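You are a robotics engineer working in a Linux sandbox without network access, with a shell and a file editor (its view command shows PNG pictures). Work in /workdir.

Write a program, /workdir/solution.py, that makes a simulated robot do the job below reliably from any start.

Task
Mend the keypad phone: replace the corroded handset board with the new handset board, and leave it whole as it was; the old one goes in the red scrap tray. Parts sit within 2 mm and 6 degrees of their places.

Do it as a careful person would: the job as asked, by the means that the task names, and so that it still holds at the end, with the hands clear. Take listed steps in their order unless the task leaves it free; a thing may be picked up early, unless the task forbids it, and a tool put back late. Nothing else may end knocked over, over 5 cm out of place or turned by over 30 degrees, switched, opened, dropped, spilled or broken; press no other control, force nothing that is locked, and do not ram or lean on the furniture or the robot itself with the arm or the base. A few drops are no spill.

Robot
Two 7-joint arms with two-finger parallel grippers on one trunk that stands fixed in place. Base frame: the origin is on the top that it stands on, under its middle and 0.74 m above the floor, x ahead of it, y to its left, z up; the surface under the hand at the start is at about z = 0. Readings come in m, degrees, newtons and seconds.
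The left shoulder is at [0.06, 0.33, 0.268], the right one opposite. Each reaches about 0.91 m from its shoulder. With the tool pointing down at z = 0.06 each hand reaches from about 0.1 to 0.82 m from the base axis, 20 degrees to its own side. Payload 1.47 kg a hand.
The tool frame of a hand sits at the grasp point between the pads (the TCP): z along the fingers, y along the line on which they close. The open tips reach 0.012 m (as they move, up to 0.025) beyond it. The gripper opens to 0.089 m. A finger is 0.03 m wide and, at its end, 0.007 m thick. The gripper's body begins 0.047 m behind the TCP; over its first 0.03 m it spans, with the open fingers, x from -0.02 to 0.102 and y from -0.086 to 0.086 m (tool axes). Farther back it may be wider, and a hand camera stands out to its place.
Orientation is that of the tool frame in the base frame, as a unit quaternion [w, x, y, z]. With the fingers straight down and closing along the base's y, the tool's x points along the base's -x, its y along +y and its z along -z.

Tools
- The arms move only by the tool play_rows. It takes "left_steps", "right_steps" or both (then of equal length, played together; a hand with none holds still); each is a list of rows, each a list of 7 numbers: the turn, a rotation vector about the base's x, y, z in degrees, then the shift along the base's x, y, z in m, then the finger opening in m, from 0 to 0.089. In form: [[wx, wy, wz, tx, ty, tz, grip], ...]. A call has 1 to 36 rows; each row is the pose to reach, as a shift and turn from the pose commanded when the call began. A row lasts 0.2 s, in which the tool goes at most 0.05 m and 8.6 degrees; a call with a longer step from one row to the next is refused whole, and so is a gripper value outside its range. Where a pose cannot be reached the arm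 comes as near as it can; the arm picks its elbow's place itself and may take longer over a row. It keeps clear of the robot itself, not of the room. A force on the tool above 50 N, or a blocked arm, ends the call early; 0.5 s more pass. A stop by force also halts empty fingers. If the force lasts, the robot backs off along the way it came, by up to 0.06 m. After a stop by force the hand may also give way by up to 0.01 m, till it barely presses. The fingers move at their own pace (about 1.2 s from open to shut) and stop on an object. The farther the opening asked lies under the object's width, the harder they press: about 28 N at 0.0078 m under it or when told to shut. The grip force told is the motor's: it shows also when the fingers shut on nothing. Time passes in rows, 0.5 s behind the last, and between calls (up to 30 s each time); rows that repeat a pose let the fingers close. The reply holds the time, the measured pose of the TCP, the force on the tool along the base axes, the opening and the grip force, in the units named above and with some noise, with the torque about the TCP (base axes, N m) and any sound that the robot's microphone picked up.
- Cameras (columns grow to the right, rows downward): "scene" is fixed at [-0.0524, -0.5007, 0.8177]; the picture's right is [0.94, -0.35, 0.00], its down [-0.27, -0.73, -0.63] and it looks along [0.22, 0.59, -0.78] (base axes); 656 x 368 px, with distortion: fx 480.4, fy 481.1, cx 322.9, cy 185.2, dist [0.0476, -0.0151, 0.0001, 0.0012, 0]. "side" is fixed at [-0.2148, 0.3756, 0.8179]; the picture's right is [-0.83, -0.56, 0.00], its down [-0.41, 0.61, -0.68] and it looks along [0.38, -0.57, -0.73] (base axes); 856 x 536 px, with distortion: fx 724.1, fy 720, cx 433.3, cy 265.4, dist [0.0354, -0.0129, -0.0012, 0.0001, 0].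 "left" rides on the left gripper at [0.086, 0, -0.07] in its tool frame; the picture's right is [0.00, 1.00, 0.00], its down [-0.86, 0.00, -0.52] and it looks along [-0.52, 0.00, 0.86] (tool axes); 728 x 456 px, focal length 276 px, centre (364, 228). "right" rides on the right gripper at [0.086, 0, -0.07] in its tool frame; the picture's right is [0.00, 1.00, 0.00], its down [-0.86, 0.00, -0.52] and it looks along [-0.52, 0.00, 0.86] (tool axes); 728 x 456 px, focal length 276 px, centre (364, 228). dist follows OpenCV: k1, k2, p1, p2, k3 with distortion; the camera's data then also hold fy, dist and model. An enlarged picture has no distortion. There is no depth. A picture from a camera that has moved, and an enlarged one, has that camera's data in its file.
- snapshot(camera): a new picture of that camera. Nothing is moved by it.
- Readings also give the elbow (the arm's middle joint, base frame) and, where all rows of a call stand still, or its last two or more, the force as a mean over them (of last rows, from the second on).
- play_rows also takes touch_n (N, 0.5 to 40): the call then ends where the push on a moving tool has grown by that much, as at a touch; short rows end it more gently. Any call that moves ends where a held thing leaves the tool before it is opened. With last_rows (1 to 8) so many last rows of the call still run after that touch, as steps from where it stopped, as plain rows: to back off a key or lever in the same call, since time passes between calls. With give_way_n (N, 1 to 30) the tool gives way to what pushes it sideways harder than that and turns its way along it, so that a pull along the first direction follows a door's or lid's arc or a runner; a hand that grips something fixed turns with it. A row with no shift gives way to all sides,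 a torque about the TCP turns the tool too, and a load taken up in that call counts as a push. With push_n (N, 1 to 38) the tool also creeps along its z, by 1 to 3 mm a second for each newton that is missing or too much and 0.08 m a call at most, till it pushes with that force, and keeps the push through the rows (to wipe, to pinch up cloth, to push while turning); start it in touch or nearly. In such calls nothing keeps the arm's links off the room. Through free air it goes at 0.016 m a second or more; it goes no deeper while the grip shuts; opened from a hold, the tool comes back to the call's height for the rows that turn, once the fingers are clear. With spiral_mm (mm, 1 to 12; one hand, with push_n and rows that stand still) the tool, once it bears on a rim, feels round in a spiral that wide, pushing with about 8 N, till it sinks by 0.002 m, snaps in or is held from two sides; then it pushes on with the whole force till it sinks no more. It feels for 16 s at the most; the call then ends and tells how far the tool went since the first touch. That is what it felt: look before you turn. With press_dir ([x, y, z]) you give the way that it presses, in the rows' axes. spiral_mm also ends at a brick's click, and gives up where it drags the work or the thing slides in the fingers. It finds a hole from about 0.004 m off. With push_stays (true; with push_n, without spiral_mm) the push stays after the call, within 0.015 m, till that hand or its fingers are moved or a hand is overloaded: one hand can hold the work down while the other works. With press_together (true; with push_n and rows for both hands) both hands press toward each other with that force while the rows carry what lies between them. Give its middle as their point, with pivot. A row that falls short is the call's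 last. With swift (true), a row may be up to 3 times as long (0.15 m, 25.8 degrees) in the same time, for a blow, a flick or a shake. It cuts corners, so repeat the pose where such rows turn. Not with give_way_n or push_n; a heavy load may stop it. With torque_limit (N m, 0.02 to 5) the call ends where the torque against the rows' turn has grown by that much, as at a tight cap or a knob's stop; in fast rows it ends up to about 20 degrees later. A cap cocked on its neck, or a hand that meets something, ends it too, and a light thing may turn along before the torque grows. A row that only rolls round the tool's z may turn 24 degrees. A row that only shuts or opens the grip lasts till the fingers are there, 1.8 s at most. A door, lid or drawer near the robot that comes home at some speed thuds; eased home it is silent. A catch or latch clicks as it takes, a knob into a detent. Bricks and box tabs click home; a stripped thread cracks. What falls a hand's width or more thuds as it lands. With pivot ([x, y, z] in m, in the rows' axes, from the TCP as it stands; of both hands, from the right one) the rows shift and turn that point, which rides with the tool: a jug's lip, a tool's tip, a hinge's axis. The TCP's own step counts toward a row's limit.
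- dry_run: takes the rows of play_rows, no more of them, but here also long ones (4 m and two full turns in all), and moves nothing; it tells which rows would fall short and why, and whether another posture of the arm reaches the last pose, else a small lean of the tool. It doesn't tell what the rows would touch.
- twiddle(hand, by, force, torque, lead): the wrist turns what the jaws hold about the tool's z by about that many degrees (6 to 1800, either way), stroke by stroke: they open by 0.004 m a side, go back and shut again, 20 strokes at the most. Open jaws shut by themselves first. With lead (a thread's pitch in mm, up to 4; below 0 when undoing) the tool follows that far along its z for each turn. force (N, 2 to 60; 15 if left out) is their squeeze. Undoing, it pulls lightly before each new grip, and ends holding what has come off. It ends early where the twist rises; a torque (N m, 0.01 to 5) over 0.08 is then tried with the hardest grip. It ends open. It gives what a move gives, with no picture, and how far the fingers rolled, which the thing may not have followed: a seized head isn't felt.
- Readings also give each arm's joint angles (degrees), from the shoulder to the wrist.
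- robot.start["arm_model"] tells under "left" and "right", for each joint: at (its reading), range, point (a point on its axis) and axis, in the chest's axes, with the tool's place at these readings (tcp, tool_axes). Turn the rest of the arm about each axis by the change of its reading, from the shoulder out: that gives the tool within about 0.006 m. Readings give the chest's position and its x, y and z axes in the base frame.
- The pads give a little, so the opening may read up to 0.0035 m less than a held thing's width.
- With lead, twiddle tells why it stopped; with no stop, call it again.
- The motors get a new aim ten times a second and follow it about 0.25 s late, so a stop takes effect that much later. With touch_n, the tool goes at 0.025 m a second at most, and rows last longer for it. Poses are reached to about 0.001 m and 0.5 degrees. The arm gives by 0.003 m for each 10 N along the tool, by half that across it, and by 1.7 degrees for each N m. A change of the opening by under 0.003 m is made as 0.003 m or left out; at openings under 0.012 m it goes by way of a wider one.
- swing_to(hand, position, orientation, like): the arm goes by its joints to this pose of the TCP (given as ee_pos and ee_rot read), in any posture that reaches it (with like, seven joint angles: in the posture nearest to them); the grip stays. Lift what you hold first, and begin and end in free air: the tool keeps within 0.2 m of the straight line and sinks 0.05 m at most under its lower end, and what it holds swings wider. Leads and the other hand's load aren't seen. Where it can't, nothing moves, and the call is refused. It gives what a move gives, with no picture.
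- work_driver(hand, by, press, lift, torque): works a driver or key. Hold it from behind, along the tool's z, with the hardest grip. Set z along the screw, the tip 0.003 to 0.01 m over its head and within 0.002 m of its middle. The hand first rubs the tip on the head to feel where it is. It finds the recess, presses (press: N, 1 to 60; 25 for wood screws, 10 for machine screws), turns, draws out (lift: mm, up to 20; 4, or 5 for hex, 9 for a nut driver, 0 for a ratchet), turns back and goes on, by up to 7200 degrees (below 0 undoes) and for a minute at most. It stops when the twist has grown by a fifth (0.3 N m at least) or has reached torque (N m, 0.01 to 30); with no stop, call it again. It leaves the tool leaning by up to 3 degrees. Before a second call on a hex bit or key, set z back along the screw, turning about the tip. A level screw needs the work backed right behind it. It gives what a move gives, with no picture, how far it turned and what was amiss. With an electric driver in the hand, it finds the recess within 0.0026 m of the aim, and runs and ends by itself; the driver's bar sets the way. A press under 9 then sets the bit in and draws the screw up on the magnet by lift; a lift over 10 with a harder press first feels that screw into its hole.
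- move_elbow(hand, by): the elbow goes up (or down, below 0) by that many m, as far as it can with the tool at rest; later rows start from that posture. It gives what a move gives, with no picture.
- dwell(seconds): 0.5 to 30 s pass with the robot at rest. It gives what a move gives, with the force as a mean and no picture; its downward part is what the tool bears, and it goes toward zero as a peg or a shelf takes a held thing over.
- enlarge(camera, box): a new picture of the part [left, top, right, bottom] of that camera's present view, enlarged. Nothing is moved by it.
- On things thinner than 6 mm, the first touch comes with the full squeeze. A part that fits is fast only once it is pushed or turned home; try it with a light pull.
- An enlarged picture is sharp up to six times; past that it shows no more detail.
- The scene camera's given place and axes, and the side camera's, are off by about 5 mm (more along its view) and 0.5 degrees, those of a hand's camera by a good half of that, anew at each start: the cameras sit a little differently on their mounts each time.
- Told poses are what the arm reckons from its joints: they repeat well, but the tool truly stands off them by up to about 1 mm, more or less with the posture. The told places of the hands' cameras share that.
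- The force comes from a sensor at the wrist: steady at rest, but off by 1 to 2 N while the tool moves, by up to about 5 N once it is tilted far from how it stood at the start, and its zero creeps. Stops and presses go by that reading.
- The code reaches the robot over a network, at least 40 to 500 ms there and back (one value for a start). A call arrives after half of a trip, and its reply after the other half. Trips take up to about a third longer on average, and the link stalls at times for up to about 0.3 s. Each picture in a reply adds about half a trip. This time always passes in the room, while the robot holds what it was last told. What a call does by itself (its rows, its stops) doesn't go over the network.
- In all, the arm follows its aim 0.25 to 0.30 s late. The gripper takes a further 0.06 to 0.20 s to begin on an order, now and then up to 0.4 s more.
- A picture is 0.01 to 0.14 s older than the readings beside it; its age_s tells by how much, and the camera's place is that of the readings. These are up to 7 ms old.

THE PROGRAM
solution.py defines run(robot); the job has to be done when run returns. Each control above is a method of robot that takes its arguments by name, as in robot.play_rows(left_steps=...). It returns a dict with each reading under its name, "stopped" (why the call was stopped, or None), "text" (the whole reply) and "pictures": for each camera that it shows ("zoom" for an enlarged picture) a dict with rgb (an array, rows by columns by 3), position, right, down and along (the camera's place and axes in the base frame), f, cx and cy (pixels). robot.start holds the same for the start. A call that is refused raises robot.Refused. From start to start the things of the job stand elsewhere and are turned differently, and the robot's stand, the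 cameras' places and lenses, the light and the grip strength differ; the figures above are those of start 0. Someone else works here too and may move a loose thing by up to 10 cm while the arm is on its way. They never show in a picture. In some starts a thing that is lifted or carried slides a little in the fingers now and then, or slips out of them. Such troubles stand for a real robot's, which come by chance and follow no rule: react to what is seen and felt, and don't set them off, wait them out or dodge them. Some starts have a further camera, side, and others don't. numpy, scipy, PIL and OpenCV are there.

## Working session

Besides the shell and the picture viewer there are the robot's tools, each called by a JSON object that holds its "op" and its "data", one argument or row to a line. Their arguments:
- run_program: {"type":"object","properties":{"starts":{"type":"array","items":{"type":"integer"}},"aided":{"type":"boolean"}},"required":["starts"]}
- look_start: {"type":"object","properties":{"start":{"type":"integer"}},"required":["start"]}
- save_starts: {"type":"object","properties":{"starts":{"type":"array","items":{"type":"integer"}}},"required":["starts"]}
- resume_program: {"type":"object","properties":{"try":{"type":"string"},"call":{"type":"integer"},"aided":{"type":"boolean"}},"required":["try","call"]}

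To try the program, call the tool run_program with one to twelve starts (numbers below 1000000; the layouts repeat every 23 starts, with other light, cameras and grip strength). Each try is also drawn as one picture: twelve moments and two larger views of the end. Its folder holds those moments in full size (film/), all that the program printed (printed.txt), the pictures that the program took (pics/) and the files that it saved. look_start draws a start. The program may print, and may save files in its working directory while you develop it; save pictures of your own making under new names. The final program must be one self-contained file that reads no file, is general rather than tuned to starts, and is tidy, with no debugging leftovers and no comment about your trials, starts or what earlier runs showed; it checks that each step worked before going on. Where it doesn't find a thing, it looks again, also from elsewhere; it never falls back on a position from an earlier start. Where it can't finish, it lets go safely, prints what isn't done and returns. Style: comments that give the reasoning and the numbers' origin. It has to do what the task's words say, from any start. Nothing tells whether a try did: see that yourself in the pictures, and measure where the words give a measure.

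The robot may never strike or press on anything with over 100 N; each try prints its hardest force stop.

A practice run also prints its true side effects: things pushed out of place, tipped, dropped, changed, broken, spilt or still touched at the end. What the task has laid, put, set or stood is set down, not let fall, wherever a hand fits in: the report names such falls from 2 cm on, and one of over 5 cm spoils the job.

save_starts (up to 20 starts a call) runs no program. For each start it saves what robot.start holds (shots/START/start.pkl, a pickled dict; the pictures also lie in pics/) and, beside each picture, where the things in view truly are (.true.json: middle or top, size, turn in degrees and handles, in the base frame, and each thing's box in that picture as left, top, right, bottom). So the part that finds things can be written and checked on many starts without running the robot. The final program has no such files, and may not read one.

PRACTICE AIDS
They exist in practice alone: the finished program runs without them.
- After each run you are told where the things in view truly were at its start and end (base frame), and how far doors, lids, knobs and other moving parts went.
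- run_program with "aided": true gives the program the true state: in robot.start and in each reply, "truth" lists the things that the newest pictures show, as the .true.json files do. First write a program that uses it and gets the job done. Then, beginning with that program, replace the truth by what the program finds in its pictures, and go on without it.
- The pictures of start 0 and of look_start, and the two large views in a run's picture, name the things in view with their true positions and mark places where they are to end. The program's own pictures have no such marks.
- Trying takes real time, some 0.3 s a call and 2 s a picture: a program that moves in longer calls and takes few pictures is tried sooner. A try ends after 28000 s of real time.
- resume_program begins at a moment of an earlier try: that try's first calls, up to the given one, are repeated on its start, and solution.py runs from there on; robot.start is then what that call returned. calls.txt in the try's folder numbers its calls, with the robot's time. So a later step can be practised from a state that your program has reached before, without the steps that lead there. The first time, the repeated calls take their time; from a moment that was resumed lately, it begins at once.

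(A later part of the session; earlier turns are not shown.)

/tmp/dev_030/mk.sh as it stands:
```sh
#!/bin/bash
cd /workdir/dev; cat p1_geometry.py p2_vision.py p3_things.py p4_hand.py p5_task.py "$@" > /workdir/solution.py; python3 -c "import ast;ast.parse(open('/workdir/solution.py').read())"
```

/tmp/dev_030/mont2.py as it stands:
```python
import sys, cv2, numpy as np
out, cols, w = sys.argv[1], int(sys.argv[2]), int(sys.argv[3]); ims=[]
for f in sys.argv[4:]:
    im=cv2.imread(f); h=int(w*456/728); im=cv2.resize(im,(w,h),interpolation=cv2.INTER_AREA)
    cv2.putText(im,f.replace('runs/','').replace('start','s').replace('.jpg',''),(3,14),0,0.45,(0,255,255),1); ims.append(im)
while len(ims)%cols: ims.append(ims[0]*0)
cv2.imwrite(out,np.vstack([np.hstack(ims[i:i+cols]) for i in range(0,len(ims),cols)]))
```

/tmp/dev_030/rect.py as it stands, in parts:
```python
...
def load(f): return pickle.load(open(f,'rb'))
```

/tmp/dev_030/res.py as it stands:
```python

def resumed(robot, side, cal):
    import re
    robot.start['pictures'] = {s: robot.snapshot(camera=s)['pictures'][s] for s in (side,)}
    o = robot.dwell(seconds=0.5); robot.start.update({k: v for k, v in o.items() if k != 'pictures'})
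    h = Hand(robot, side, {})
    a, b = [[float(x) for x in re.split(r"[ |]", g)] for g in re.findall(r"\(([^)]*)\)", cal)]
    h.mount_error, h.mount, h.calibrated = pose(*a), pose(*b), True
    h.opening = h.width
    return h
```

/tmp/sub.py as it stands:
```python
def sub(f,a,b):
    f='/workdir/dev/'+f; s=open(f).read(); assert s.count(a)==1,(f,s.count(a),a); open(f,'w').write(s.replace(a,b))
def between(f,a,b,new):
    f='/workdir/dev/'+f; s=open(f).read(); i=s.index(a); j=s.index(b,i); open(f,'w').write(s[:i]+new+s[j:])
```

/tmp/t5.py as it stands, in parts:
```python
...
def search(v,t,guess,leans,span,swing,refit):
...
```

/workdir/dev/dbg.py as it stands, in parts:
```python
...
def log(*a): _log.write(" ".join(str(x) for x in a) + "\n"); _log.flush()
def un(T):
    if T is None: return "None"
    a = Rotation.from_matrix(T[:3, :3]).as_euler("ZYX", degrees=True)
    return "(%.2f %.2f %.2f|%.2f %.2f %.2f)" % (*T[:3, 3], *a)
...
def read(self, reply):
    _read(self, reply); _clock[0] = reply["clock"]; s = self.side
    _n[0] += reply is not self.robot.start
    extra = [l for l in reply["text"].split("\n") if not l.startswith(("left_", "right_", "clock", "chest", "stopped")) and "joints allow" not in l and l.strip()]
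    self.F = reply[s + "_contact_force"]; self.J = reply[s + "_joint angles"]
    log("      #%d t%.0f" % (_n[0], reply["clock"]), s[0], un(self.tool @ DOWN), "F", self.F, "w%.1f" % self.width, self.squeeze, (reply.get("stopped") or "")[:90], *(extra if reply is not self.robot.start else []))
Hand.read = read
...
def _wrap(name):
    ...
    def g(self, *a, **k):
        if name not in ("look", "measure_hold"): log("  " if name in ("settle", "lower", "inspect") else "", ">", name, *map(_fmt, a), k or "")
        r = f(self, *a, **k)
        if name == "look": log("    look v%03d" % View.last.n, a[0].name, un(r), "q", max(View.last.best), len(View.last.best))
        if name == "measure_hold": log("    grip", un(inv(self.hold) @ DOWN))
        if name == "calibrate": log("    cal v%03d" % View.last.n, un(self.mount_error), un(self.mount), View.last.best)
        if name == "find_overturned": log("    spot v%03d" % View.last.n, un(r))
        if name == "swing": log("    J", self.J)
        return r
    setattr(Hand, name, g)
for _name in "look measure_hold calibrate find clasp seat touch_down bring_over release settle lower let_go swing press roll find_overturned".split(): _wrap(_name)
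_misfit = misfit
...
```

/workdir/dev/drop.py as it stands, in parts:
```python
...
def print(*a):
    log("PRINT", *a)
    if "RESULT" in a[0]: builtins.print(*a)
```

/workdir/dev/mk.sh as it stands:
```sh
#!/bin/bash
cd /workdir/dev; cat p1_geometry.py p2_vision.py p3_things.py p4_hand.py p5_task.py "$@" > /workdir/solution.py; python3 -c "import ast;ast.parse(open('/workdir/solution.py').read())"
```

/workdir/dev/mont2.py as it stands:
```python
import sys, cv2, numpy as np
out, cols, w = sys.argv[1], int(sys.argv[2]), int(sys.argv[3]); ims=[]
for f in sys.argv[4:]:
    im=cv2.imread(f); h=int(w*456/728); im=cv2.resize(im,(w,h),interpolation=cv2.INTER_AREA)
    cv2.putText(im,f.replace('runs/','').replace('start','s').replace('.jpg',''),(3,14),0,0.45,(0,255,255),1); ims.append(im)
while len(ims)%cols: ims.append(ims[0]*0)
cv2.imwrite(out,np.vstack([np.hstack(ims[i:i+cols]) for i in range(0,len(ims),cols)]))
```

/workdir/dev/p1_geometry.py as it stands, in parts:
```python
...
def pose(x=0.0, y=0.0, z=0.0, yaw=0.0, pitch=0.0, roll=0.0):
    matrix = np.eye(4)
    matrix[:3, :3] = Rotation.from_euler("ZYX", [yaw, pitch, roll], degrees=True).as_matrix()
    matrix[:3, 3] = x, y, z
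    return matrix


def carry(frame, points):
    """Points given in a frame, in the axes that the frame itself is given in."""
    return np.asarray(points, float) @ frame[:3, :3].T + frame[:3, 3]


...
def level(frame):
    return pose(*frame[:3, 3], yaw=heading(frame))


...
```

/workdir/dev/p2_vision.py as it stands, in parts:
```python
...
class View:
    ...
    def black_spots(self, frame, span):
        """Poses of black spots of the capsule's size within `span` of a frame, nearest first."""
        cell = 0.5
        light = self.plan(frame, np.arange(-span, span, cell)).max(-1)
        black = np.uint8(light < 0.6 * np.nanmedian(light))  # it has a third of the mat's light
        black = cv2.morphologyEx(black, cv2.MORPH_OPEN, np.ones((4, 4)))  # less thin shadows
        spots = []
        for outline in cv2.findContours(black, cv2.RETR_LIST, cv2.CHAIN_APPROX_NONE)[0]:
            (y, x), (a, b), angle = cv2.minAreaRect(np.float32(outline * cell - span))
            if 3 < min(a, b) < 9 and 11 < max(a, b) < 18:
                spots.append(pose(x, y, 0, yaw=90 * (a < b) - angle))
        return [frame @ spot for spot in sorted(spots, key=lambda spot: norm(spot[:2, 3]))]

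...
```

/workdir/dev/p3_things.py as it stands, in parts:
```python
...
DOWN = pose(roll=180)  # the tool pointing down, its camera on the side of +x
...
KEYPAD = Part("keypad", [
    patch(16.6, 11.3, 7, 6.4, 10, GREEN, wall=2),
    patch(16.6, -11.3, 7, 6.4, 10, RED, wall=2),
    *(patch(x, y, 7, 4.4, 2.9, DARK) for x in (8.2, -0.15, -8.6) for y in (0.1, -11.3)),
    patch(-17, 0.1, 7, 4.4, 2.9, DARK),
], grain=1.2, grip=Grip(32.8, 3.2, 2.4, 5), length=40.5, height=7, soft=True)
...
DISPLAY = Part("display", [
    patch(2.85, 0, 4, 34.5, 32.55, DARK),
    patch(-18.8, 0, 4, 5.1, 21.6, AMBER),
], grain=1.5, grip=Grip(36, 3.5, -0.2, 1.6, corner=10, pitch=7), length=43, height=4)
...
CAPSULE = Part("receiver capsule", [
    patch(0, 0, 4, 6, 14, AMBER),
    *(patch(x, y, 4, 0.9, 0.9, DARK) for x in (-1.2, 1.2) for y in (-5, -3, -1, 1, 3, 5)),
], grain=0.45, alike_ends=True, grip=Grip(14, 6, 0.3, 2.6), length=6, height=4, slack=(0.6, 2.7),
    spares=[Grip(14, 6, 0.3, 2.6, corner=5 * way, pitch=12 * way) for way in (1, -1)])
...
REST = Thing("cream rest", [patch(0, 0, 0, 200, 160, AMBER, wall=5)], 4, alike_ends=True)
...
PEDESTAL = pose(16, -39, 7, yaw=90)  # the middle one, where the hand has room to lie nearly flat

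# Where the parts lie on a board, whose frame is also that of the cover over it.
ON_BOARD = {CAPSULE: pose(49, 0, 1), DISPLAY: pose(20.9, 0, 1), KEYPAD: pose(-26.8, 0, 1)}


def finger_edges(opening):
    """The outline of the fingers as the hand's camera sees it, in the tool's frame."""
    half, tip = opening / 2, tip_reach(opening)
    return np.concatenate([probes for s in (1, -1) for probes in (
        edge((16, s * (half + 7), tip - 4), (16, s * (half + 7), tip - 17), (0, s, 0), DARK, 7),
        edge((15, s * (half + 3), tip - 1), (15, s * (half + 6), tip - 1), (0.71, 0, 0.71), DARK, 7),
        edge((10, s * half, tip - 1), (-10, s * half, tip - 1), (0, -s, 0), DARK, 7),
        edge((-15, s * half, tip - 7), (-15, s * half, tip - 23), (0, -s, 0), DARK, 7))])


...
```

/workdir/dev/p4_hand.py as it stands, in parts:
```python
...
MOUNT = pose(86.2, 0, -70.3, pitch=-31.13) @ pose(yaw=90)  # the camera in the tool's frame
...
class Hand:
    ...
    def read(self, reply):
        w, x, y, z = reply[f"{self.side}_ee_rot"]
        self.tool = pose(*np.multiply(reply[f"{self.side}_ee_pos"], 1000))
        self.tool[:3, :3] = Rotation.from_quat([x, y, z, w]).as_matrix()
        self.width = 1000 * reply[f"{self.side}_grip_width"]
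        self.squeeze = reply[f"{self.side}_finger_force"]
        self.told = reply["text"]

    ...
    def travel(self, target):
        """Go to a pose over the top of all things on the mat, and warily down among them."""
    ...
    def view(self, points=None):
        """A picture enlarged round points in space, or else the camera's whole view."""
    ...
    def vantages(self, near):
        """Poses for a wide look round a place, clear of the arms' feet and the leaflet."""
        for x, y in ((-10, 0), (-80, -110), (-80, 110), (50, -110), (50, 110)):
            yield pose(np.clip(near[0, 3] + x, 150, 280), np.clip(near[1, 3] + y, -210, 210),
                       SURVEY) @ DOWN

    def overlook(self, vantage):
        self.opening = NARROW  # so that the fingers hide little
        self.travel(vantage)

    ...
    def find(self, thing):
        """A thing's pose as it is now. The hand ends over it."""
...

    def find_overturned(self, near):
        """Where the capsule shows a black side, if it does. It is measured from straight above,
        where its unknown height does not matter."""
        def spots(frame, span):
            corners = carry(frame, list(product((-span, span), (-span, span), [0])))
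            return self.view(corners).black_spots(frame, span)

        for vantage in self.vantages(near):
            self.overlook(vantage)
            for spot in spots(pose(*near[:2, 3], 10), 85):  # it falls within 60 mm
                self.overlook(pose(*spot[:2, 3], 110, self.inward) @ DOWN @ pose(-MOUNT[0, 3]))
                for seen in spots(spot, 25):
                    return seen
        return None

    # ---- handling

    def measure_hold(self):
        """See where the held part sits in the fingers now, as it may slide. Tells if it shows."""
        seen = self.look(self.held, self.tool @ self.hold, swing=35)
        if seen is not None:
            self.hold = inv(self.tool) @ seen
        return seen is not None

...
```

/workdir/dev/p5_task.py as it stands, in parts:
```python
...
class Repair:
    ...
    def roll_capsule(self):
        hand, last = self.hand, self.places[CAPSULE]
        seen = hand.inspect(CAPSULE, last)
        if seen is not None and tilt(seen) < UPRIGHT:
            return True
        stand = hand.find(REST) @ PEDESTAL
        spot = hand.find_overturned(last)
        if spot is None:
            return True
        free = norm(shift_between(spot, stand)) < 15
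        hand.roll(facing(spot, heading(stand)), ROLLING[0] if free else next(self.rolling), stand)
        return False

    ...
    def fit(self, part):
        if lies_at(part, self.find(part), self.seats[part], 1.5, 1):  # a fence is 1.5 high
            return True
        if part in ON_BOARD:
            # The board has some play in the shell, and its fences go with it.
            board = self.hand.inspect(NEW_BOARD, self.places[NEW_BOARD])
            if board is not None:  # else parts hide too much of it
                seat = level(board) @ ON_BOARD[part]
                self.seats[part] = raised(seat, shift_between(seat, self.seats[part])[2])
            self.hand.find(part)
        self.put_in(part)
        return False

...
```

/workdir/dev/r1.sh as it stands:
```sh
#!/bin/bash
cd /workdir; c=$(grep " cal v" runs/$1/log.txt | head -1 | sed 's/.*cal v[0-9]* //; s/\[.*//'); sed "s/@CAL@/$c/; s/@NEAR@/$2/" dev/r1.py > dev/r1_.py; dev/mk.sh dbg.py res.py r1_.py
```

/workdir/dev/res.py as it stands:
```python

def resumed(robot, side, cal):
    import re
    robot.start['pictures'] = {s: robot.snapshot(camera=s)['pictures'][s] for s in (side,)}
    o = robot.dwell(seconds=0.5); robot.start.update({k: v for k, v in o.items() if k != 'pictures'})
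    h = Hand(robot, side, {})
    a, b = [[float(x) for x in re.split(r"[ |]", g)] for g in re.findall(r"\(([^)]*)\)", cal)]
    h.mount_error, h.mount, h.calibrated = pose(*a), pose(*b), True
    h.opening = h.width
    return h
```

```bash
cd /workdir; cat > /tmp/s3.py <<'E'
import re,glob,sys,numpy as np
P=lambda s:[float(x) for x in re.split(r"[ |]",s)]
o=[];q=[]
for d in sorted(sum([glob.glob(f'runs/{r}_*') for r in sys.argv[1:]],[])):
    L=open(d+'/log.txt').read()
    try:
        c=P(re.search(r"> clasp front cover \(([^)]*)\)",L)[1]); 
        f=[P(re.search(r"look v\d+ %s \(([^)]*)\)"%n,L)[1]) for n in ('keypad','display','receiver capsule')]
        o.append([x[k]-c[k] for x in f for k in range(3)])
        j=L.rfind('> swing',0,L.rfind('> press')); b=P(re.search(r"look v\d+ new board \(([^)]*)\)",L[j:])[1])
        if j>0: q.append([x[k]-b[k] for x in f for k in range(3)]+[b[k]-c[k] for k in range(4)])
    except TypeError: pass
for a in (o,q): print(len(a),np.median(a,0).round(2),'\n  ',np.std(a,0).round(2))
E
python3 /tmp/s3.py 028 029 030 031
```

```text
34 [-26.69  -0.12   0.82  20.89   0.05   0.67  49.08   0.06   0.99] 
   [0.17 0.18 0.19 0.26 0.28 0.18 0.27 0.3  0.21]
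19 [-2.614e+01 -1.600e-01  7.900e-01  2.146e+01 -1.000e-02  7.100e-01
  4.967e+01  0.000e+00  1.020e+00 -5.100e-01 -3.000e-02  2.000e-02
 -4.000e-02] 
   [0.32 0.21 0.16 0.32 0.3  0.21 0.39 0.33 0.23 0.31 0.19 0.21 0.1 ]
```

```bash
cd /workdir; cat > /tmp/e.py <<'E'
exec(open('/tmp/sub.py').read())
between('p3_things.py','# Where the parts lie on a board','\n\ndef finger_edges','''# Where the parts lie under the cover, and where the cover lies over a board.
INSIDE = {CAPSULE: pose(49.05, 0, 1), DISPLAY: pose(20.9, 0, 1), KEYPAD: pose(-26.75, 0, 1)}
OVER_BOARD = pose(0.65)
''')
sub('p5_task.py','level(board) @ ON_BOARD[part]','level(board) @ OVER_BOARD @ INSIDE[part]')
s=open('dev/p5_task.py').read().replace('ON_BOARD','INSIDE'); open('dev/p5_task.py','w').write(s)
between('p4_hand.py','    def find_overturned','    # ---- handling','''    def black_spots(self, near, span):
        frame = pose(*near[:2, 3], 10)
        corners = carry(frame, list(product((-span, span), (-span, span), [0])))
        return self.view(corners).black_spots(frame, span)

    def overturned_at(self, guess):
        """Where the capsule shows a black side, if it does so near a guess.

        It is seen from straight above, so that its unknown height does not matter.
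        """
        self.overlook(pose(*guess[:2, 3], 110, self.inward) @ DOWN @ pose(-MOUNT[0, 3]))
        return next(iter(self.black_spots(guess, 25)), None)

    def find_overturned(self, near):
        for vantage in self.vantages(near):
            self.overlook(vantage)
            for guess in self.black_spots(near, 85):  # it lands within 60 mm of a slip
                spot = self.overturned_at(guess)
                if spot is not None:
                    return spot
        return None

''')
sub('p5_task.py','''        stand = hand.find(REST) @ PEDESTAL
        spot = hand.find_overturned(last)
        if spot is None:
            return True
''','''        stand = hand.find(REST) @ PEDESTAL
        spot = hand.find_overturned(last) if seen is None else hand.overturned_at(seen)
        if spot is None:
            return True
''')
sub('dbg.py','roll find_overturned','roll overturned_at'); sub('dbg.py','name == "find_overturned"','name == "overturned_at"')
E
python3 /tmp/e.py; dev/mk.sh dbg.py drop.py
```

```text
(no output)
```

{"op": "run_program", "data": {
  "starts": [3,4,5,6,7,8]
}}

```text
start 3: the program ran to its end; ended at 679 s after 226 calls; force stops 0; side effects: none; picture: runs/035_start3/film.png
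truly, at the start (base frame, m): new handset board middle [0.095, -0.132, 0.015], turned -100.0 degrees; keypad middle [0.163, 0.0, 0.031], turned -90.0 degrees; small display middle [0.211, 0.0, 0.029], turned -90.0 degrees; front cover middle [0.19, 0.0, 0.029], turned -90.0 degrees; scrap top [0.258, -0.142, 0.006], turned -64.0 degrees; leaflet middle [0.486, 0.099, 0.133], turned -88.0 degrees; red scrap tray middle [0.258, -0.142, 0.015], turned -64.0 degrees; cream cover rest middle [0.185, 0.185, 0.008], turned -90.0 degrees; washer middle [0.247, -0.447, 0.015], turned -90.0 degrees; clamp jaw middle [0.18, -0.451, 0.015], turned -90.0 degrees; purple board rest middle [0.089, -0.169, 0.008], turned -100.0 degrees
truly, at the end (base frame, m): new handset board middle [0.095, -0.132, 0.015], turned -100.0 degrees; keypad middle [0.163, 0.179, 0.01], turned -90.0 degrees; small display middle [0.25, 0.181, 0.009], turned -90.0 degrees; receiver capsule middle [0.252, 0.029, 0.013], turned 22.0 degrees; front cover middle [0.217, 0.238, 0.01], turned -90.0 degrees; corroded handset board middle [0.19, 0.0, 0.027], turned -90.0 degrees; scrap top [0.258, -0.142, 0.006], turned -64.0 degrees; cream cover rest middle [0.185, 0.185, 0.008], turned -90.0 degrees; leaflet middle [0.486, 0.099, 0.133], turned -88.0 degrees; mended orange phone middle [0.15, 0.465, 0.008], turned -90.0 degrees; brown return box right front ear middle [0.271, 0.631, 0.002], turned to -0.0 degrees (shut 90.0, open 0.0); red scrap tray middle [0.258, -0.142, 0.015], turned -64.0 degrees; brown return box inner wall middle [0.15, 0.577, 0.002], turned to -0.0 degrees (shut 90.0, open 0.0); brown return box wall top middle [0.15, 0.605, 0.002], turned to -0.0 degrees (shut 90.0, open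 0.0); brown return box front wall middle [0.15, 0.632, 0.002], turned to -0.0 degrees (shut 90.0, open 0.0); leaflet middle [0.469, 0.8, 0.133], turned -90.0 degrees
truly, parts that move: brown return box right front ear turns from 90 (shut) to 0 (open) degrees: -0 at the start, -0 to -0 on the way, -0 at the end; brown return box inner wall turns from 90 (shut) to 0 (open) degrees: -0 at the start, -0 to -0 on the way, -0 at the end; brown return box wall top turns from 90 (shut) to 0 (open) degrees: -0 at the start, -0 to -0 on the way, -0 at the end; brown return box front wall turns from 90 (shut) to 0 (open) degrees: -0 at the start, -0 to -0 on the way, -0 at the end; brown return box right side turns from 90 (shut) to 0 (open) degrees: 0 at the start, 0 to 0 on the way, 0 at the end
RESULT FAIL take off the receiver capsule the receiver capsule is nowhere to be seen

start 4: the program ran to its end; ended at 586 s after 301 calls; force stops 0; side effects: none; picture: runs/035_start4/film.png
truly, at the start (base frame, m): new handset board middle [0.114, -0.145, 0.015], turned -90.0 degrees; keypad middle [0.163, 0.0, 0.031], turned -90.0 degrees; small display middle [0.211, 0.0, 0.029], turned -90.0 degrees; front cover middle [0.19, 0.0, 0.029], turned -90.0 degrees; scrap top [0.261, -0.216, 0.006], turned -89.0 degrees; leaflet middle [0.501, 0.066, 0.133], turned -82.0 degrees; red scrap tray middle [0.261, -0.216, 0.015], turned -89.0 degrees; washer middle [0.247, -0.447, 0.015], turned -90.0 degrees; cream cover rest middle [0.185, 0.185, 0.008], turned -90.0 degrees; washer middle [0.247, -0.492, 0.015], turned -90.0 degrees; purple board rest middle [0.114, -0.183, 0.008], turned -90.0 degrees; thumb nut middle [0.247, -0.56, 0.014],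 turned -90.0 degrees
truly, at the end (base frame, m): new handset board middle [0.19, 0.0, 0.027], turned -90.0 degrees; keypad middle [0.162, 0.18, 0.01], turned -90.0 degrees; small display middle [0.25, 0.182, 0.009], turned -90.0 degrees; receiver capsule middle [0.239, 0.0, 0.029], turned -90.0 degrees; front cover middle [0.218, 0.239, 0.01], turned -90.0 degrees; corroded handset board middle [0.262, -0.217, 0.007], turned -179.0 degrees; scrap top [0.261, -0.216, 0.006], turned -89.0 degrees; cream cover rest middle [0.185, 0.185, 0.008], turned -90.0 degrees; red scrap tray middle [0.261, -0.216, 0.015], turned -89.0 degrees; purple board rest middle [0.114, -0.183, 0.008], turned -90.0 degrees; leaflet middle [0.501, 0.066, 0.133], turned -82.0 degrees; brown return box right front ear middle [0.271, 0.631, 0.002], turned to -0.0 degrees (shut 90.0, open 0.0); mended orange phone middle [0.15, 0.465, 0.008], turned -90.0 degrees; brown return box inner wall middle [0.15, 0.577, 0.002], turned to -0.0 degrees (shut 90.0, open 0.0); brown return box wall top middle [0.15, 0.605, 0.002], turned to -0.0 degrees (shut 90.0, open 0.0); brown return box front wall middle [0.15, 0.632, 0.002], turned to -0.0 degrees (shut 90.0, open 0.0)
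truly, parts that move: brown return box right front ear turns from 90 (shut) to 0 (open) degrees: -0 at the start, -0 to -0 on the way, -0 at the end; brown return box inner wall turns from 90 (shut) to 0 (open) degrees: -0 at the start, -0 to -0 on the way, -0 at the end; brown return box wall top turns from 90 (shut) to 0 (open) degrees: -0 at the start, -0 to -0 on the way, -0 at the end; brown return box front wall turns from 90 (shut) to 0 (open) degrees: -0 at the start, -0 to -0 on the way, -0 at the end; brown return box right side turns from 90 (shut) to 0 (open) degrees: 0 at the start, 0 to 0 on the way, 0 at the end
RESULT FAIL put back the display the right hand cannot reach there

start 5: the program ran to its end; ended at 571 s after 344 calls; force stops 0; side effects: none; picture: runs/035_start5/film.png
truly, at the start (base frame, m): new handset board middle [0.066, -0.115, 0.015], turned -103.0 degrees; keypad middle [0.163, 0.0, 0.031], turned -90.0 degrees; small display middle [0.211, 0.0, 0.029], turned -90.0 degrees; front cover middle [0.19, 0.0, 0.029], turned -90.0 degrees; scrap top [0.216, -0.211, 0.006], turned -102.0 degrees; leaflet middle [0.478, 0.097, 0.133], turned -88.0 degrees; washer middle [0.247, -0.447, 0.015], turned -90.0 degrees; leaflet middle [0.469, -0.74, 0.133], turned -90.0 degrees; clamp jaw middle [0.18, -0.451, 0.015], turned -90.0 degrees; grey clamp rest middle [0.185, -0.515, 0.008], turned -90.0 degrees; red scrap tray middle [0.216, -0.211, 0.015], turned -102.0 degrees; cleaned circuit board middle [0.185, -0.545, 0.015], turned -90.0 degrees
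truly, at the end (base frame, m): new handset board middle [0.19, 0.0, 0.027], turned -90.0 degrees; keypad middle [0.163, 0.0, 0.031], turned -90.0 degrees; small display middle [0.211, 0.0, 0.029], turned -90.0 degrees; receiver capsule middle [0.239, 0.0, 0.029], turned -90.0 degrees; front cover middle [0.19, 0.0, 0.029], turned -90.0 degrees; corroded handset board middle [0.216, -0.211, 0.007], turned 168.0 degrees; scrap top [0.216, -0.211, 0.006], turned -102.0 degrees; cream cover rest middle [0.185, 0.185, 0.008], turned -90.0 degrees; purple board rest middle [0.058, -0.152, 0.008], turned -103.0 degrees; red scrap tray middle [0.216, -0.211, 0.015], turned -102.0 degrees; leaflet middle [0.478, 0.097, 0.133], turned -88.0 degrees; brown return box right front ear middle [0.271, 0.631, 0.002], turned to -0.0 degrees (shut 90.0, open 0.0); mended orange phone middle [0.15, 0.465, 0.008], turned -90.0 degrees; brown return box inner wall middle [0.15, 0.577, 0.002], turned to -0.0 degrees (shut 90.0, open 0.0); brown return box wall top middle [0.15, 0.605, 0.002], turned to -0.0 degrees (shut 90.0, open 0.0); brown return box front wall middle [0.15, 0.633, 0.002], turned to -0.0 degrees (shut 90.0, open 0.0)
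truly, parts that move: brown return box right front ear turns from 90 (shut) to 0 (open) degrees: -0 at the start, -0 to -0 on the way, -0 at the end; brown return box inner wall turns from 90 (shut) to 0 (open) degrees: -0 at the start, -0 to -0 on the way, -0 at the end; brown return box wall top turns from 90 (shut) to 0 (open) degrees: -0 at the start, -0 to -0 on the way, -0 at the end; brown return box front wall turns from 90 (shut) to 0 (open) degrees: -0 at the start, -0 to -0 on the way, -0 at the end; brown return box right side turns from 90 (shut) to 0 (open) degrees: 0 at the start, 0 to 0 on the way, 0 at the end

start 6: the program ran to its end; ended at 1060 s after 496 calls; force stops 0; side effects: none; picture: runs/035_start6/film.png
truly, at the start (base frame, m): new handset board middle [0.099, -0.148, 0.015], turned -85.0 degrees; keypad middle [0.163, 0.0, 0.031], turned -90.0 degrees; small display middle [0.211, 0.0, 0.029], turned -90.0 degrees; front cover middle [0.19, 0.0, 0.029], turned -90.0 degrees; scrap top [0.3, -0.17, 0.006], turned -111.0 degrees; leaflet middle [0.496, -0.033, 0.133], turned -91.0 degrees; red scrap tray middle [0.3, -0.17, 0.015], turned -111.0 degrees; cream cover rest middle [0.185, 0.185, 0.008], turned -90.0 degrees; washer middle [0.247, -0.447, 0.015], turned -90.0 degrees; washer middle [0.247, -0.492, 0.015], turned -90.0 degrees; clamp jaw middle [0.18, -0.451, 0.015], turned -90.0 degrees; purple board rest middle [0.102, -0.186, 0.008], turned -85.0 degrees; clamp jaw middle [0.12, -0.451, 0.015], turned -90.0 degrees
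truly, at the end (base frame, m): new handset board middle [0.19, 0.0, 0.027], turned -90.0 degrees; keypad middle [0.164, 0.0, 0.031], turned -90.0 degrees; small display middle [0.212, 0.0, 0.029], turned -90.0 degrees; receiver capsule middle [0.24, 0.0, 0.029], turned -90.0 degrees; front cover middle [0.19, 0.0, 0.029], turned -90.0 degrees; corroded handset board middle [0.3, -0.17, 0.007], turned 158.0 degrees; scrap top [0.3, -0.17, 0.006], turned -111.0 degrees; cream cover rest middle [0.185, 0.185, 0.008], turned -90.0 degrees; red scrap tray middle [0.3, -0.17, 0.015], turned -111.0 degrees; purple board rest middle [0.102, -0.186, 0.008], turned -85.0 degrees; leaflet middle [0.496, -0.033, 0.133], turned -91.0 degrees; brown return box right front ear middle [0.271, 0.631, 0.002], turned to -0.0 degrees (shut 90.0, open 0.0); mended orange phone middle [0.15, 0.465, 0.008], turned -90.0 degrees; brown return box inner wall middle [0.15, 0.577, 0.002], turned to -0.0 degrees (shut 90.0, open 0.0); brown return box wall top middle [0.15, 0.605, 0.002], turned to -0.0 degrees (shut 90.0, open 0.0); brown return box front wall middle [0.15, 0.632, 0.002], turned to -0.0 degrees (shut 90.0, open 0.0)
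truly, parts that move: brown return box right front ear turns from 90 (shut) to 0 (open) degrees: -0 at the start, -0 to -0 on the way, -0 at the end; brown return box inner wall turns from 90 (shut) to 0 (open) degrees: -0 at the start, -0 to -0 on the way, -0 at the end; brown return box wall top turns from 90 (shut) to 0 (open) degrees: -0 at the start, -0 to -0 on the way, -0 at the end; brown return box front wall turns from 90 (shut) to 0 (open) degrees: -0 at the start, -0 to -0 on the way, -0 at the end; brown return box right side turns from 90 (shut) to 0 (open) degrees: 0 at the start, 0 to 0 on the way, 0 at the end; brown return box left front ear turns from 90 (shut) to 0 (open) degrees: -0 at the start, -0 to -0 on the way, -0 at the end

start 7: the program ran to its end; ended at 680 s after 230 calls; force stops 0; side effects: none; picture: runs/035_start7/film.png
truly, at the start (base frame, m): new handset board middle [0.092, -0.113, 0.015], turned -100.0 degrees; keypad middle [0.163, 0.0, 0.031], turned -90.0 degrees; small display middle [0.211, 0.0, 0.029], turned -90.0 degrees; front cover middle [0.19, 0.0, 0.029], turned -90.0 degrees; scrap top [0.256, -0.219, 0.006], turned -93.0 degrees; leaflet middle [0.484, 0.052, 0.133], turned -96.0 degrees; red scrap tray middle [0.256, -0.219, 0.015], turned -93.0 degrees; washer middle [0.247, -0.447, 0.015], turned -90.0 degrees; washer middle [0.247, -0.492, 0.015], turned -90.0 degrees; cream cover rest middle [0.185, 0.185, 0.008], turned -90.0 degrees; clamp jaw middle [0.18, -0.451, 0.015], turned -90.0 degrees; thumb nut middle [0.247, -0.56, 0.014], turned -90.0 degrees
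truly, at the end (base frame, m): new handset board middle [0.092, -0.113, 0.015], turned -100.0 degrees; keypad middle [0.162, 0.18, 0.01], turned -90.0 degrees; small display middle [0.249, 0.181, 0.009], turned -90.0 degrees; receiver capsule middle [0.221, 0.051, 0.004], turned 162.0 degrees; front cover middle [0.218, 0.238, 0.01], turned -90.0 degrees; corroded handset board middle [0.19, 0.0, 0.027], turned -90.0 degrees; scrap top [0.256, -0.219, 0.006], turned -93.0 degrees; cream cover rest middle [0.185, 0.185, 0.008], turned -90.0 degrees; leaflet middle [0.484, 0.052, 0.133], turned -96.0 degrees; mended orange phone middle [0.15, 0.465, 0.008], turned -90.0 degrees; brown return box right front ear middle [0.271, 0.631, 0.002], turned to -0.0 degrees (shut 90.0, open 0.0); brown return box inner wall middle [0.15, 0.577, 0.002], turned to -0.0 degrees (shut 90.0, open 0.0); brown return box wall top middle [0.15, 0.605, 0.002], turned to -0.0 degrees (shut 90.0, open 0.0); purple board rest middle [0.085, -0.151, 0.008], turned -100.0 degrees; brown return box front wall middle [0.15, 0.632, 0.002], turned to -0.0 degrees (shut 90.0, open 0.0); leaflet middle [0.469, 0.8, 0.133], turned -90.0 degrees
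truly, parts that move: brown return box right front ear turns from 90 (shut) to 0 (open) degrees: -0 at the start, -0 to -0 on the way, -0 at the end; brown return box inner wall turns from 90 (shut) to 0 (open) degrees: -0 at the start, -0 to -0 on the way, -0 at the end; brown return box front wall turns from 90 (shut) to 0 (open) degrees: -0 at the start, -0 to -0 on the way, -0 at the end; brown return box right side turns from 90 (shut) to 0 (open) degrees: 0 at the start, 0 to 0 on the way, 0 at the end; brown return box wall top turns from 90 (shut) to 0 (open) degrees: -0 at the start, -0 to -0 on the way, -0 at the end
RESULT FAIL take off the receiver capsule the receiver capsule is nowhere to be seen

start 8: the program ran to its end; ended at 564 s after 344 calls; force stops 0; side effects: none; picture: runs/035_start8/film.png
truly, at the start (base frame, m): new handset board middle [0.086, -0.101, 0.015], turned -89.0 degrees; keypad middle [0.163, 0.0, 0.031], turned -90.0 degrees; small display middle [0.211, 0.0, 0.029], turned -90.0 degrees; front cover middle [0.19, 0.0, 0.029], turned -90.0 degrees; scrap top [0.245, -0.216, 0.006], turned -83.0 degrees; leaflet middle [0.501, -0.09, 0.133], turned -91.0 degrees; red scrap tray middle [0.245, -0.216, 0.015], turned -83.0 degrees; washer middle [0.247, -0.447, 0.015], turned -90.0 degrees; washer middle [0.247, -0.492, 0.015], turned -90.0 degrees; clamp jaw middle [0.18, -0.451, 0.015], turned -90.0 degrees
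truly, at the end (base frame, m): new handset board middle [0.19, 0.0, 0.027], turned -90.0 degrees; keypad middle [0.163, 0.001, 0.031], turned -90.0 degrees; small display middle [0.212, 0.0, 0.029], turned -90.0 degrees; receiver capsule middle [0.24, 0.0, 0.029], turned -90.0 degrees; front cover middle [0.19, 0.0, 0.029], turned -90.0 degrees; corroded handset board middle [0.245, -0.217, 0.007], turned -173.0 degrees; scrap top [0.245, -0.216, 0.006], turned -83.0 degrees; purple board rest middle [0.086, -0.139, 0.008], turned -89.0 degrees; cream cover rest middle [0.185, 0.185, 0.008], turned -90.0 degrees; red scrap tray middle [0.245, -0.216, 0.015], turned -83.0 degrees; leaflet middle [0.501, -0.09, 0.133], turned -91.0 degrees; brown return box right front ear middle [0.271, 0.631, 0.002], turned to -0.0 degrees (shut 90.0, open 0.0); mended orange phone middle [0.15, 0.465, 0.008], turned -90.0 degrees; brown return box inner wall middle [0.15, 0.577, 0.002], turned to -0.0 degrees (shut 90.0, open 0.0); brown return box wall top middle [0.15, 0.605, 0.002], turned to -0.0 degrees (shut 90.0, open 0.0); brown return box front wall middle [0.15, 0.632, 0.002], turned to -0.0 degrees (shut 90.0, open 0.0)
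truly, parts that move: brown return box right front ear turns from 90 (shut) to 0 (open) degrees: -0 at the start, -0 to -0 on the way, -0 at the end; brown return box inner wall turns from 90 (shut) to 0 (open) degrees: -0 at the start, -0 to -0 on the way, -0 at the end; brown return box front wall turns from 90 (shut) to 0 (open) degrees: -0 at the start, -0 to -0 on the way, -0 at the end; brown return box right side turns from 90 (shut) to 0 (open) degrees: 0 at the start, 0 to 0 on the way, 0 at the end; brown return box left front ear turns from 90 (shut) to 0 (open) degrees: -0 at the start, -0 to -0 on the way, -0 at the end; brown return box wall top turns from 90 (shut) to 0 (open) degrees: -0 at the start, -0 to -0 on the way, -0 at the end
```

```bash
cd /workdir; grep -n "PRINT\|DROP\|RESULT" runs/035_start4/log.txt | cut -c1-110; tail -32 runs/035_start4/log.txt | cut -c1-260; python3 dev/mont2.py /tmp/m.png 2 640 runs/035_start[37]/drop01_capsule.jpg
```

```text
70:RESULT ok take off the front cover
121:RESULT ok take off the keypad
170:RESULT ok take off the display
200:DROP receiver capsule (218.92 117.48 65.68|0.01 0.07 179.98)
203:PRINT Trying again: the receiver capsule was let go on purpose.
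235:PRINT Trying another grip: the fingers do not get down round the receiver capsule.
252:PRINT Trying another grip: the fingers do not get down round the receiver capsule.
268:PRINT Trying another grip: the fingers do not get down round the receiver capsule.
284:PRINT Trying another grip: the fingers do not get down round the receiver capsule.
330:RESULT ok take off the receiver capsule
396:RESULT ok scrap the corroded board
445:RESULT ok fit the new board
485:DROP receiver capsule (223.37 93.84 66.00|0.08 0.12 179.90)
488:PRINT Trying again: the receiver capsule was let go on purpose.
548:PRINT Trying another grip: something is in the right hand's way.
596:RESULT ok put back the receiver capsule
599:PRINT Trying again: the right hand cannot reach there.
606:PRINT Trying again: the right hand cannot reach there.
613:PRINT Trying again: the right hand cannot reach there.
618:PRINT RESULT FAIL put back the display the right hand cannot reach there
      #289 t568 r (239.50 2.50 67.50|5.38 -0.84 0.76) F [-0.7, 0.1, 0.4] w19.9 0.1  right hand out of reach, approached as far as the arm can: row 15 (row 15: the arm would meet the robot's body; short by 0.001 m and 6.0 degrees)
    misfit 1.42 -2.28
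    look v290 receiver capsule (238.93 0.22 27.40|-0.07 0.17 0.15) q 1.0 4
    misfit 1.25 -0.06
RESULT ok put back the receiver capsule
 > find display 
      #291 t570 r (239.70 3.90 67.20|5.50 -0.84 0.76) F [-0.5, 0.1, 0.6] w40.1 0.1  right hand out of reach, approached as far as the arm can: row 3 (row 3: the arm would meet the robot's body; short by 0.029 m and 2.0 degrees)
PRINT Trying again: the right hand cannot reach there.
 > let_go 
 > release 
      #292 t572 r (239.70 3.80 67.20|5.50 -0.84 0.76) F [-0.4, 0.1, 0.4] w10.8 0.0 
      #293 t573 r (239.70 3.80 67.20|5.50 -0.84 0.76) F [-0.6, 0.2, 0.6] w10.8 0.0  right hand out of reach, approached as far as the arm can: row 2 (row 2: the arm would meet the robot's body; short by 0.005 m and 0.0 degrees)
 > find display 
      #294 t575 r (239.70 3.80 67.20|5.50 -0.84 0.76) F [-0.6, 0.2, 0.6] w40.1 0.1  right hand out of reach, approached as far as the arm can: row 3 (row 3: the arm would meet the robot's body; short by 0.03 m and 2.0 degrees)
PRINT Trying again: the right hand cannot reach there.
 > let_go 
 > release 
      #295 t577 r (239.70 3.80 67.20|5.50 -0.84 0.76) F [-0.5, 0.1, 0.6] w10.8 0.0 
      #296 t578 r (239.70 3.80 67.20|5.50 -0.84 0.76) F [-0.4, 0.1, 0.5] w10.8 0.0  right hand out of reach, approached as far as the arm can: row 2 (row 2: the arm would meet the robot's body; short by 0.005 m and 0.0 degrees)
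 > find display 
      #297 t580 r (239.60 3.80 67.10|5.50 -0.84 0.76) F [-0.4, 0.1, 0.5] w40.1 0.1  right hand out of reach, approached as far as the arm can: row 3 (row 3: the arm would meet the robot's body; short by 0.03 m and 2.0 degrees)
PRINT Trying again: the right hand cannot reach there.
 > let_go 
 > release 
      #298 t582 r (239.70 3.80 67.10|5.50 -0.84 0.76) F [-0.5, 0.1, 0.6] w10.8 0.1 
      #299 t583 r (239.60 3.80 67.10|5.50 -0.84 0.76) F [-0.5, 0.1, 0.5] w10.8 0.1  right hand out of reach, approached as far as the arm can: row 2 (row 2: the arm would meet the robot's body; short by 0.005 m and 0.0 degrees)
PRINT RESULT FAIL put back the display the right hand cannot reach there
 > let_go 
 > release 
      #300 t584 r (239.70 3.80 67.10|5.50 -0.84 0.76) F [-0.5, 0.1, 0.6] w10.8 0.0 
      #301 t586 r (239.60 3.80 67.10|5.50 -0.84 0.76) F [-0.5, 0.1, 0.5] w10.8 0.1  right hand out of reach, approached as far as the arm can: row 2 (row 2: the arm would meet the robot's body; short by 0.005 m and 0.0 degrees)
END 585.7
```

View /tmp/m.png

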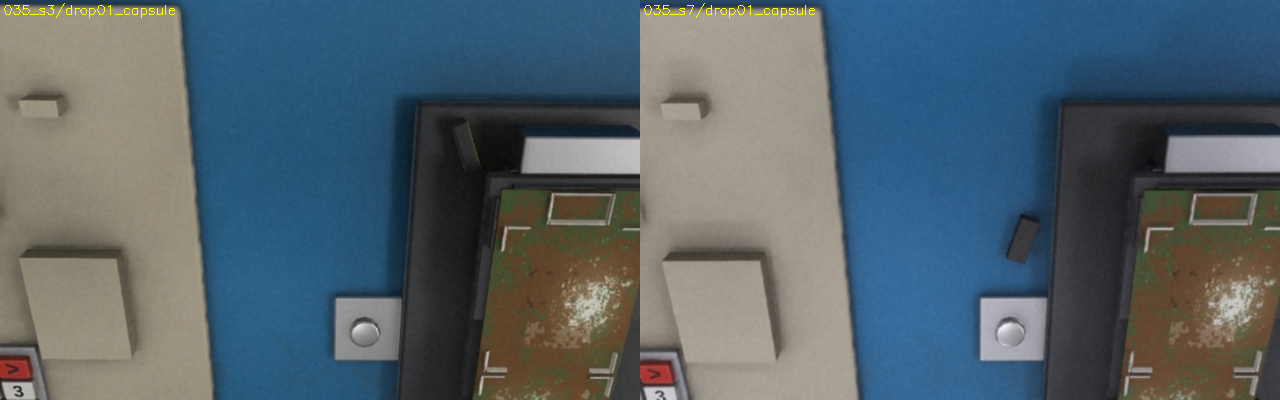

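```bash
cd /workdir; sed -n 500,595p runs/035_start4/log.txt | grep "#" | cut -c7-62,85-260 | awk 'NR%2==0 || /reach/' | cut -c1-200; grep -n -A3 "overturned_at\|spot v" runs/035_start7/log.txt | cut -c1-120 | head -30; grep -n "find cream" runs/035_start7/log.txt | tail -1;  python3 - <<'E'
import pickle,glob
print([(f[-7:-4],round(pickle.load(open(f,'rb'))[0]['f'])) for f in sorted(glob.glob('runs/035_start7/v1[5-7]*.pkl'))])
E
```

```text
#253 t496 r (216.60 103.90 65.80|0.23 0.00 -0.00) F [-0. 
#257 t501 r (175.10 185.90 191.10|0.23 0.00 -0.11) F [-0.0 
#261 t508 r (216.60 104.20 65.70|0.46 -0.00 0.11) F [-0.1 
#265 t515 r (216.70 104.10 66.50|0.23 0.34 0.00) F [-0.6 
#268 t523 r (217.20 77.80 31.50|90.00 -23.00 -0.00) F [-0.1 stopped in row 11 (right hand): the force on the tool changed by as much as was asked; the
#270 t527 r (216.80 77.90 65.60|90.00 -23.00 -0.00) F [-.1 
#273 t537 r (216.80 91.70 66.10|90.48 -47.11 -0.30) F [-0.1 
#275 t543 r (216.70 96.40 34.60|89.74 -46.75 0.20) F [0.0 stopped in row 13 (right hand): the force on the tool changed by as much as was asked; the
#278 t548 r (217.00 96.30 40.10|89.74 -46.75 0.20) F [-0.8 
#281 t553 r (238.30 9.50 65.70|89.94 -14.30 -0.16) F [-0.7 
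#284 t557 r (239.40 9.90 60.70|90.10 -14.29 -0.83) F [-00 
#287 t562 r (239.20 9.90 56.40|90.11 -14.21 -0.91) F [-0.0 
#289 t568 r (239.50 2.50 67.50|5.38 -0.84 0.76) F [-0.7,right hand out of reach, approached as far as the arm can: row 15 (row 15: the arm would meet the robot's body; short by 0.001 m and 6.0 degrees
271: > overturned_at (245.39 169.09 10.00|-90.00 0.00 0.00) 
272-      #163 t431 r (216.10 87.70 110.00|70.05 0.32 -0.06) F [-0.2, 0.1, -0.8] w16.0 0.2 
273:    spot v164 None
274-      #165 t435 r (148.40 46.60 190.20|0.00 -0.11 -0.23) F [-0.1, 0.2, -0.4] w16.0 0.0 
275-      #167 t437 r (150.40 210.10 189.50|0.12 -0.23 -0.23) F [0.0, -0.1, -0.4] w16.0 0.1 
276-      #169 t439 r (261.10 46.90 190.40|-0.11 -0.23 0.11) F [0.1, 0.0, -0.6] w16.0 0.1 
277: > overturned_at (226.14 233.84 10.00|0.00 0.00 0.00) 
278-      #171 t443 r (195.90 153.80 109.60|70.05 0.13 -0.19) F [0.0, 0.1, -0.4] w16.0 0.1 
279:    spot v172 None
280: > overturned_at (172.14 233.34 10.00|0.00 0.00 0.00) 
281-      #173 t445 r (142.30 150.60 109.90|69.89 0.13 -0.19) F [0.0, 0.2, -0.7] w16.0 0.0 
282:    spot v174 None
283-      #175 t448 r (260.90 209.90 190.40|0.23 0.11 0.00) F [-0.1, 0.0, -0.7] w16.0 0.0 
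284- > find receiver capsule 
285-      #177 t450 r (210.80 157.20 75.80|-0.34 -0.11 -0.11) F [0.0, -0.4, -0.6] w19.9 0.0 
266: > find cream rest 
[('150', 1647), ('152', 1656), ('154', 1656), ('156', 1656), ('158', 1647), ('160', 504), ('162', 672), ('164', 893), ('166', 538), ('168', 545), ('170', 855), ('172', 905), ('174', 886), ('176', 859), ('178', 1656)]
```

```bash
cd /workdir; cat > /tmp/e.py <<'E'
exec(open('/tmp/sub.py').read())
sub('p2_vision.py','if 3 < min(a, b) < 9 and 11 < max(a, b) < 18:','if 3 < min(a, b) < 9 and 11 < max(a, b) < 18 and np.hypot(x, y) < span:')
sub('p4_hand.py','self.black_spots(near, 85):  # it lands within 60 mm of a slip','self.black_spots(near, 110):  # short of the vice\'s black knob')
sub('dbg.py','''*(extra if reply is not self.robot.start else []))''','''*(extra if reply is not self.robot.start else []), "J", np.rint(self.J).astype(int).tolist())''')
E
python3 /tmp/e.py; grep "J \[" runs/035_start4/log.txt; cat > dev/r2.py <<'E'
def run(robot):
    h = resumed(robot, "right", "(0 0 0|0 0 0) (86.2 0 -70.3|90 0 -31.1)")
    def show(t, r): h.read(r); print(t, un(h.tool @ DOWN), h.J, r["right_elbow"], [l for l in r["text"].split("\n") if not l.startswith(("left_", "right_", "clock", "chest"))][:2])
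    show("now", robot.dwell(seconds=0.5))
    for by in (0.1, 0.1):
        try: show("elbow %s" % by, robot.move_elbow(hand="right", by=by))
        except robot.Refused as e: print("refused", e)
    try: h.travel(pose(250, 180, 66) @ DOWN); print(h.J); h.travel(pose(239, 0, 66) @ DOWN); print(h.J)
    except Mishap as m: print(m)
E
dev/mk.sh dbg.py res.py r2.py
```

```text
    J [24.4, -42.0, -39.3, 122.3, -25.2, 92.2, 82.0]
    J [24.5, -41.8, -39.5, 122.1, -25.1, 92.4, 82.2]
    J [59.5, -20.6, 2.9, 117.4, 0.8, 83.2, 62.2]
    J [24.7, -41.7, -39.6, 121.9, -25.1, 92.4, 81.8]
    J [60.9, -20.8, 1.3, 117.7, 0.5, 83.0, 62.1]
    J [24.5, -42.0, -39.5, 122.2, -25.2, 92.3, 82.0]
    J [61.3, -20.5, 1.5, 117.3, 0.2, 83.2, 62.2]
```

{"op": "resume_program", "data": {
  "try": "035_start4",
  "call": 291
}}

```text
start 4: the program ran to its end; ended at 576 s after 6 calls; force stops 0; side effects: none; picture: runs/036_start4/film.png
truly, at the start (base frame, m): new handset board middle [0.114, -0.145, 0.015], turned -90.0 degrees; keypad middle [0.163, 0.0, 0.031], turned -90.0 degrees; small display middle [0.211, 0.0, 0.029], turned -90.0 degrees; front cover middle [0.19, 0.0, 0.029], turned -90.0 degrees; scrap top [0.261, -0.216, 0.006], turned -89.0 degrees; leaflet middle [0.501, 0.066, 0.133], turned -82.0 degrees; red scrap tray middle [0.261, -0.216, 0.015], turned -89.0 degrees; washer middle [0.247, -0.447, 0.015], turned -90.0 degrees; cream cover rest middle [0.185, 0.185, 0.008], turned -90.0 degrees; washer middle [0.247, -0.492, 0.015], turned -90.0 degrees; purple board rest middle [0.114, -0.183, 0.008], turned -90.0 degrees; thumb nut middle [0.247, -0.56, 0.014], turned -90.0 degrees
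truly, at the end (base frame, m): new handset board middle [0.19, 0.0, 0.027], turned -90.0 degrees; keypad middle [0.162, 0.18, 0.01], turned -90.0 degrees; small display middle [0.25, 0.182, 0.009], turned -90.0 degrees; receiver capsule middle [0.239, 0.0, 0.029], turned -90.0 degrees; front cover middle [0.218, 0.239, 0.01], turned -90.0 degrees; corroded handset board middle [0.262, -0.217, 0.007], turned -179.0 degrees; scrap top [0.261, -0.216, 0.006], turned -89.0 degrees; cream cover rest middle [0.185, 0.185, 0.008], turned -90.0 degrees; red scrap tray middle [0.261, -0.216, 0.015], turned -89.0 degrees; purple board rest middle [0.114, -0.183, 0.008], turned -90.0 degrees; leaflet middle [0.501, 0.066, 0.133], turned -82.0 degrees; brown return box right front ear middle [0.271, 0.631, 0.002], turned to -0.0 degrees (shut 90.0, open 0.0); mended orange phone middle [0.15, 0.465, 0.008], turned -90.0 degrees; brown return box inner wall middle [0.15, 0.577, 0.002], turned to -0.0 degrees (shut 90.0, open 0.0); brown return box wall top middle [0.15, 0.605, 0.002], turned to -0.0 degrees (shut 90.0, open 0.0); brown return box front wall middle [0.15, 0.632, 0.002], turned to -0.0 degrees (shut 90.0, open 0.0)
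truly, parts that move: brown return box right front ear turns from 90 (shut) to 0 (open) degrees: -0 at the start, -0 to -0 on the way, -0 at the end; brown return box inner wall turns from 90 (shut) to 0 (open) degrees: -0 at the start, -0 to -0 on the way, -0 at the end; brown return box wall top turns from 90 (shut) to 0 (open) degrees: -0 at the start, -0 to -0 on the way, -0 at the end; brown return box front wall turns from 90 (shut) to 0 (open) degrees: -0 at the start, -0 to -0 on the way, -0 at the end; brown return box right side turns from 90 (shut) to 0 (open) degrees: 0 at the start, 0 to 0 on the way, 0 at the end
now (239.40 3.80 67.20|5.50 -0.84 0.76) [118.4, 60.6, -83.4, 122.7, -111.8, -68.8, 175.7] [-0.017, -0.0779, 0.4071] []
elbow 0.1 (239.50 3.80 67.20|5.50 -0.84 0.76) [118.4, 60.6, -83.4, 122.7, -111.8, -68.8, 175.7] [-0.017, -0.0779, 0.4071] ['right hand out of reach, approached as far as the arm can: row 1']
elbow 0.1 (239.40 3.80 67.20|5.50 -0.84 0.76) [118.4, 60.6, -83.4, 122.7, -111.8, -68.8, 175.7] [-0.017, -0.0779, 0.4071] ['right hand out of reach, approached as far as the arm can: row 1']
the right hand cannot reach there
```

```bash
cd /workdir; dev/r1.sh 030_start35 "217,115,39"
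```

```text
(no output)
```

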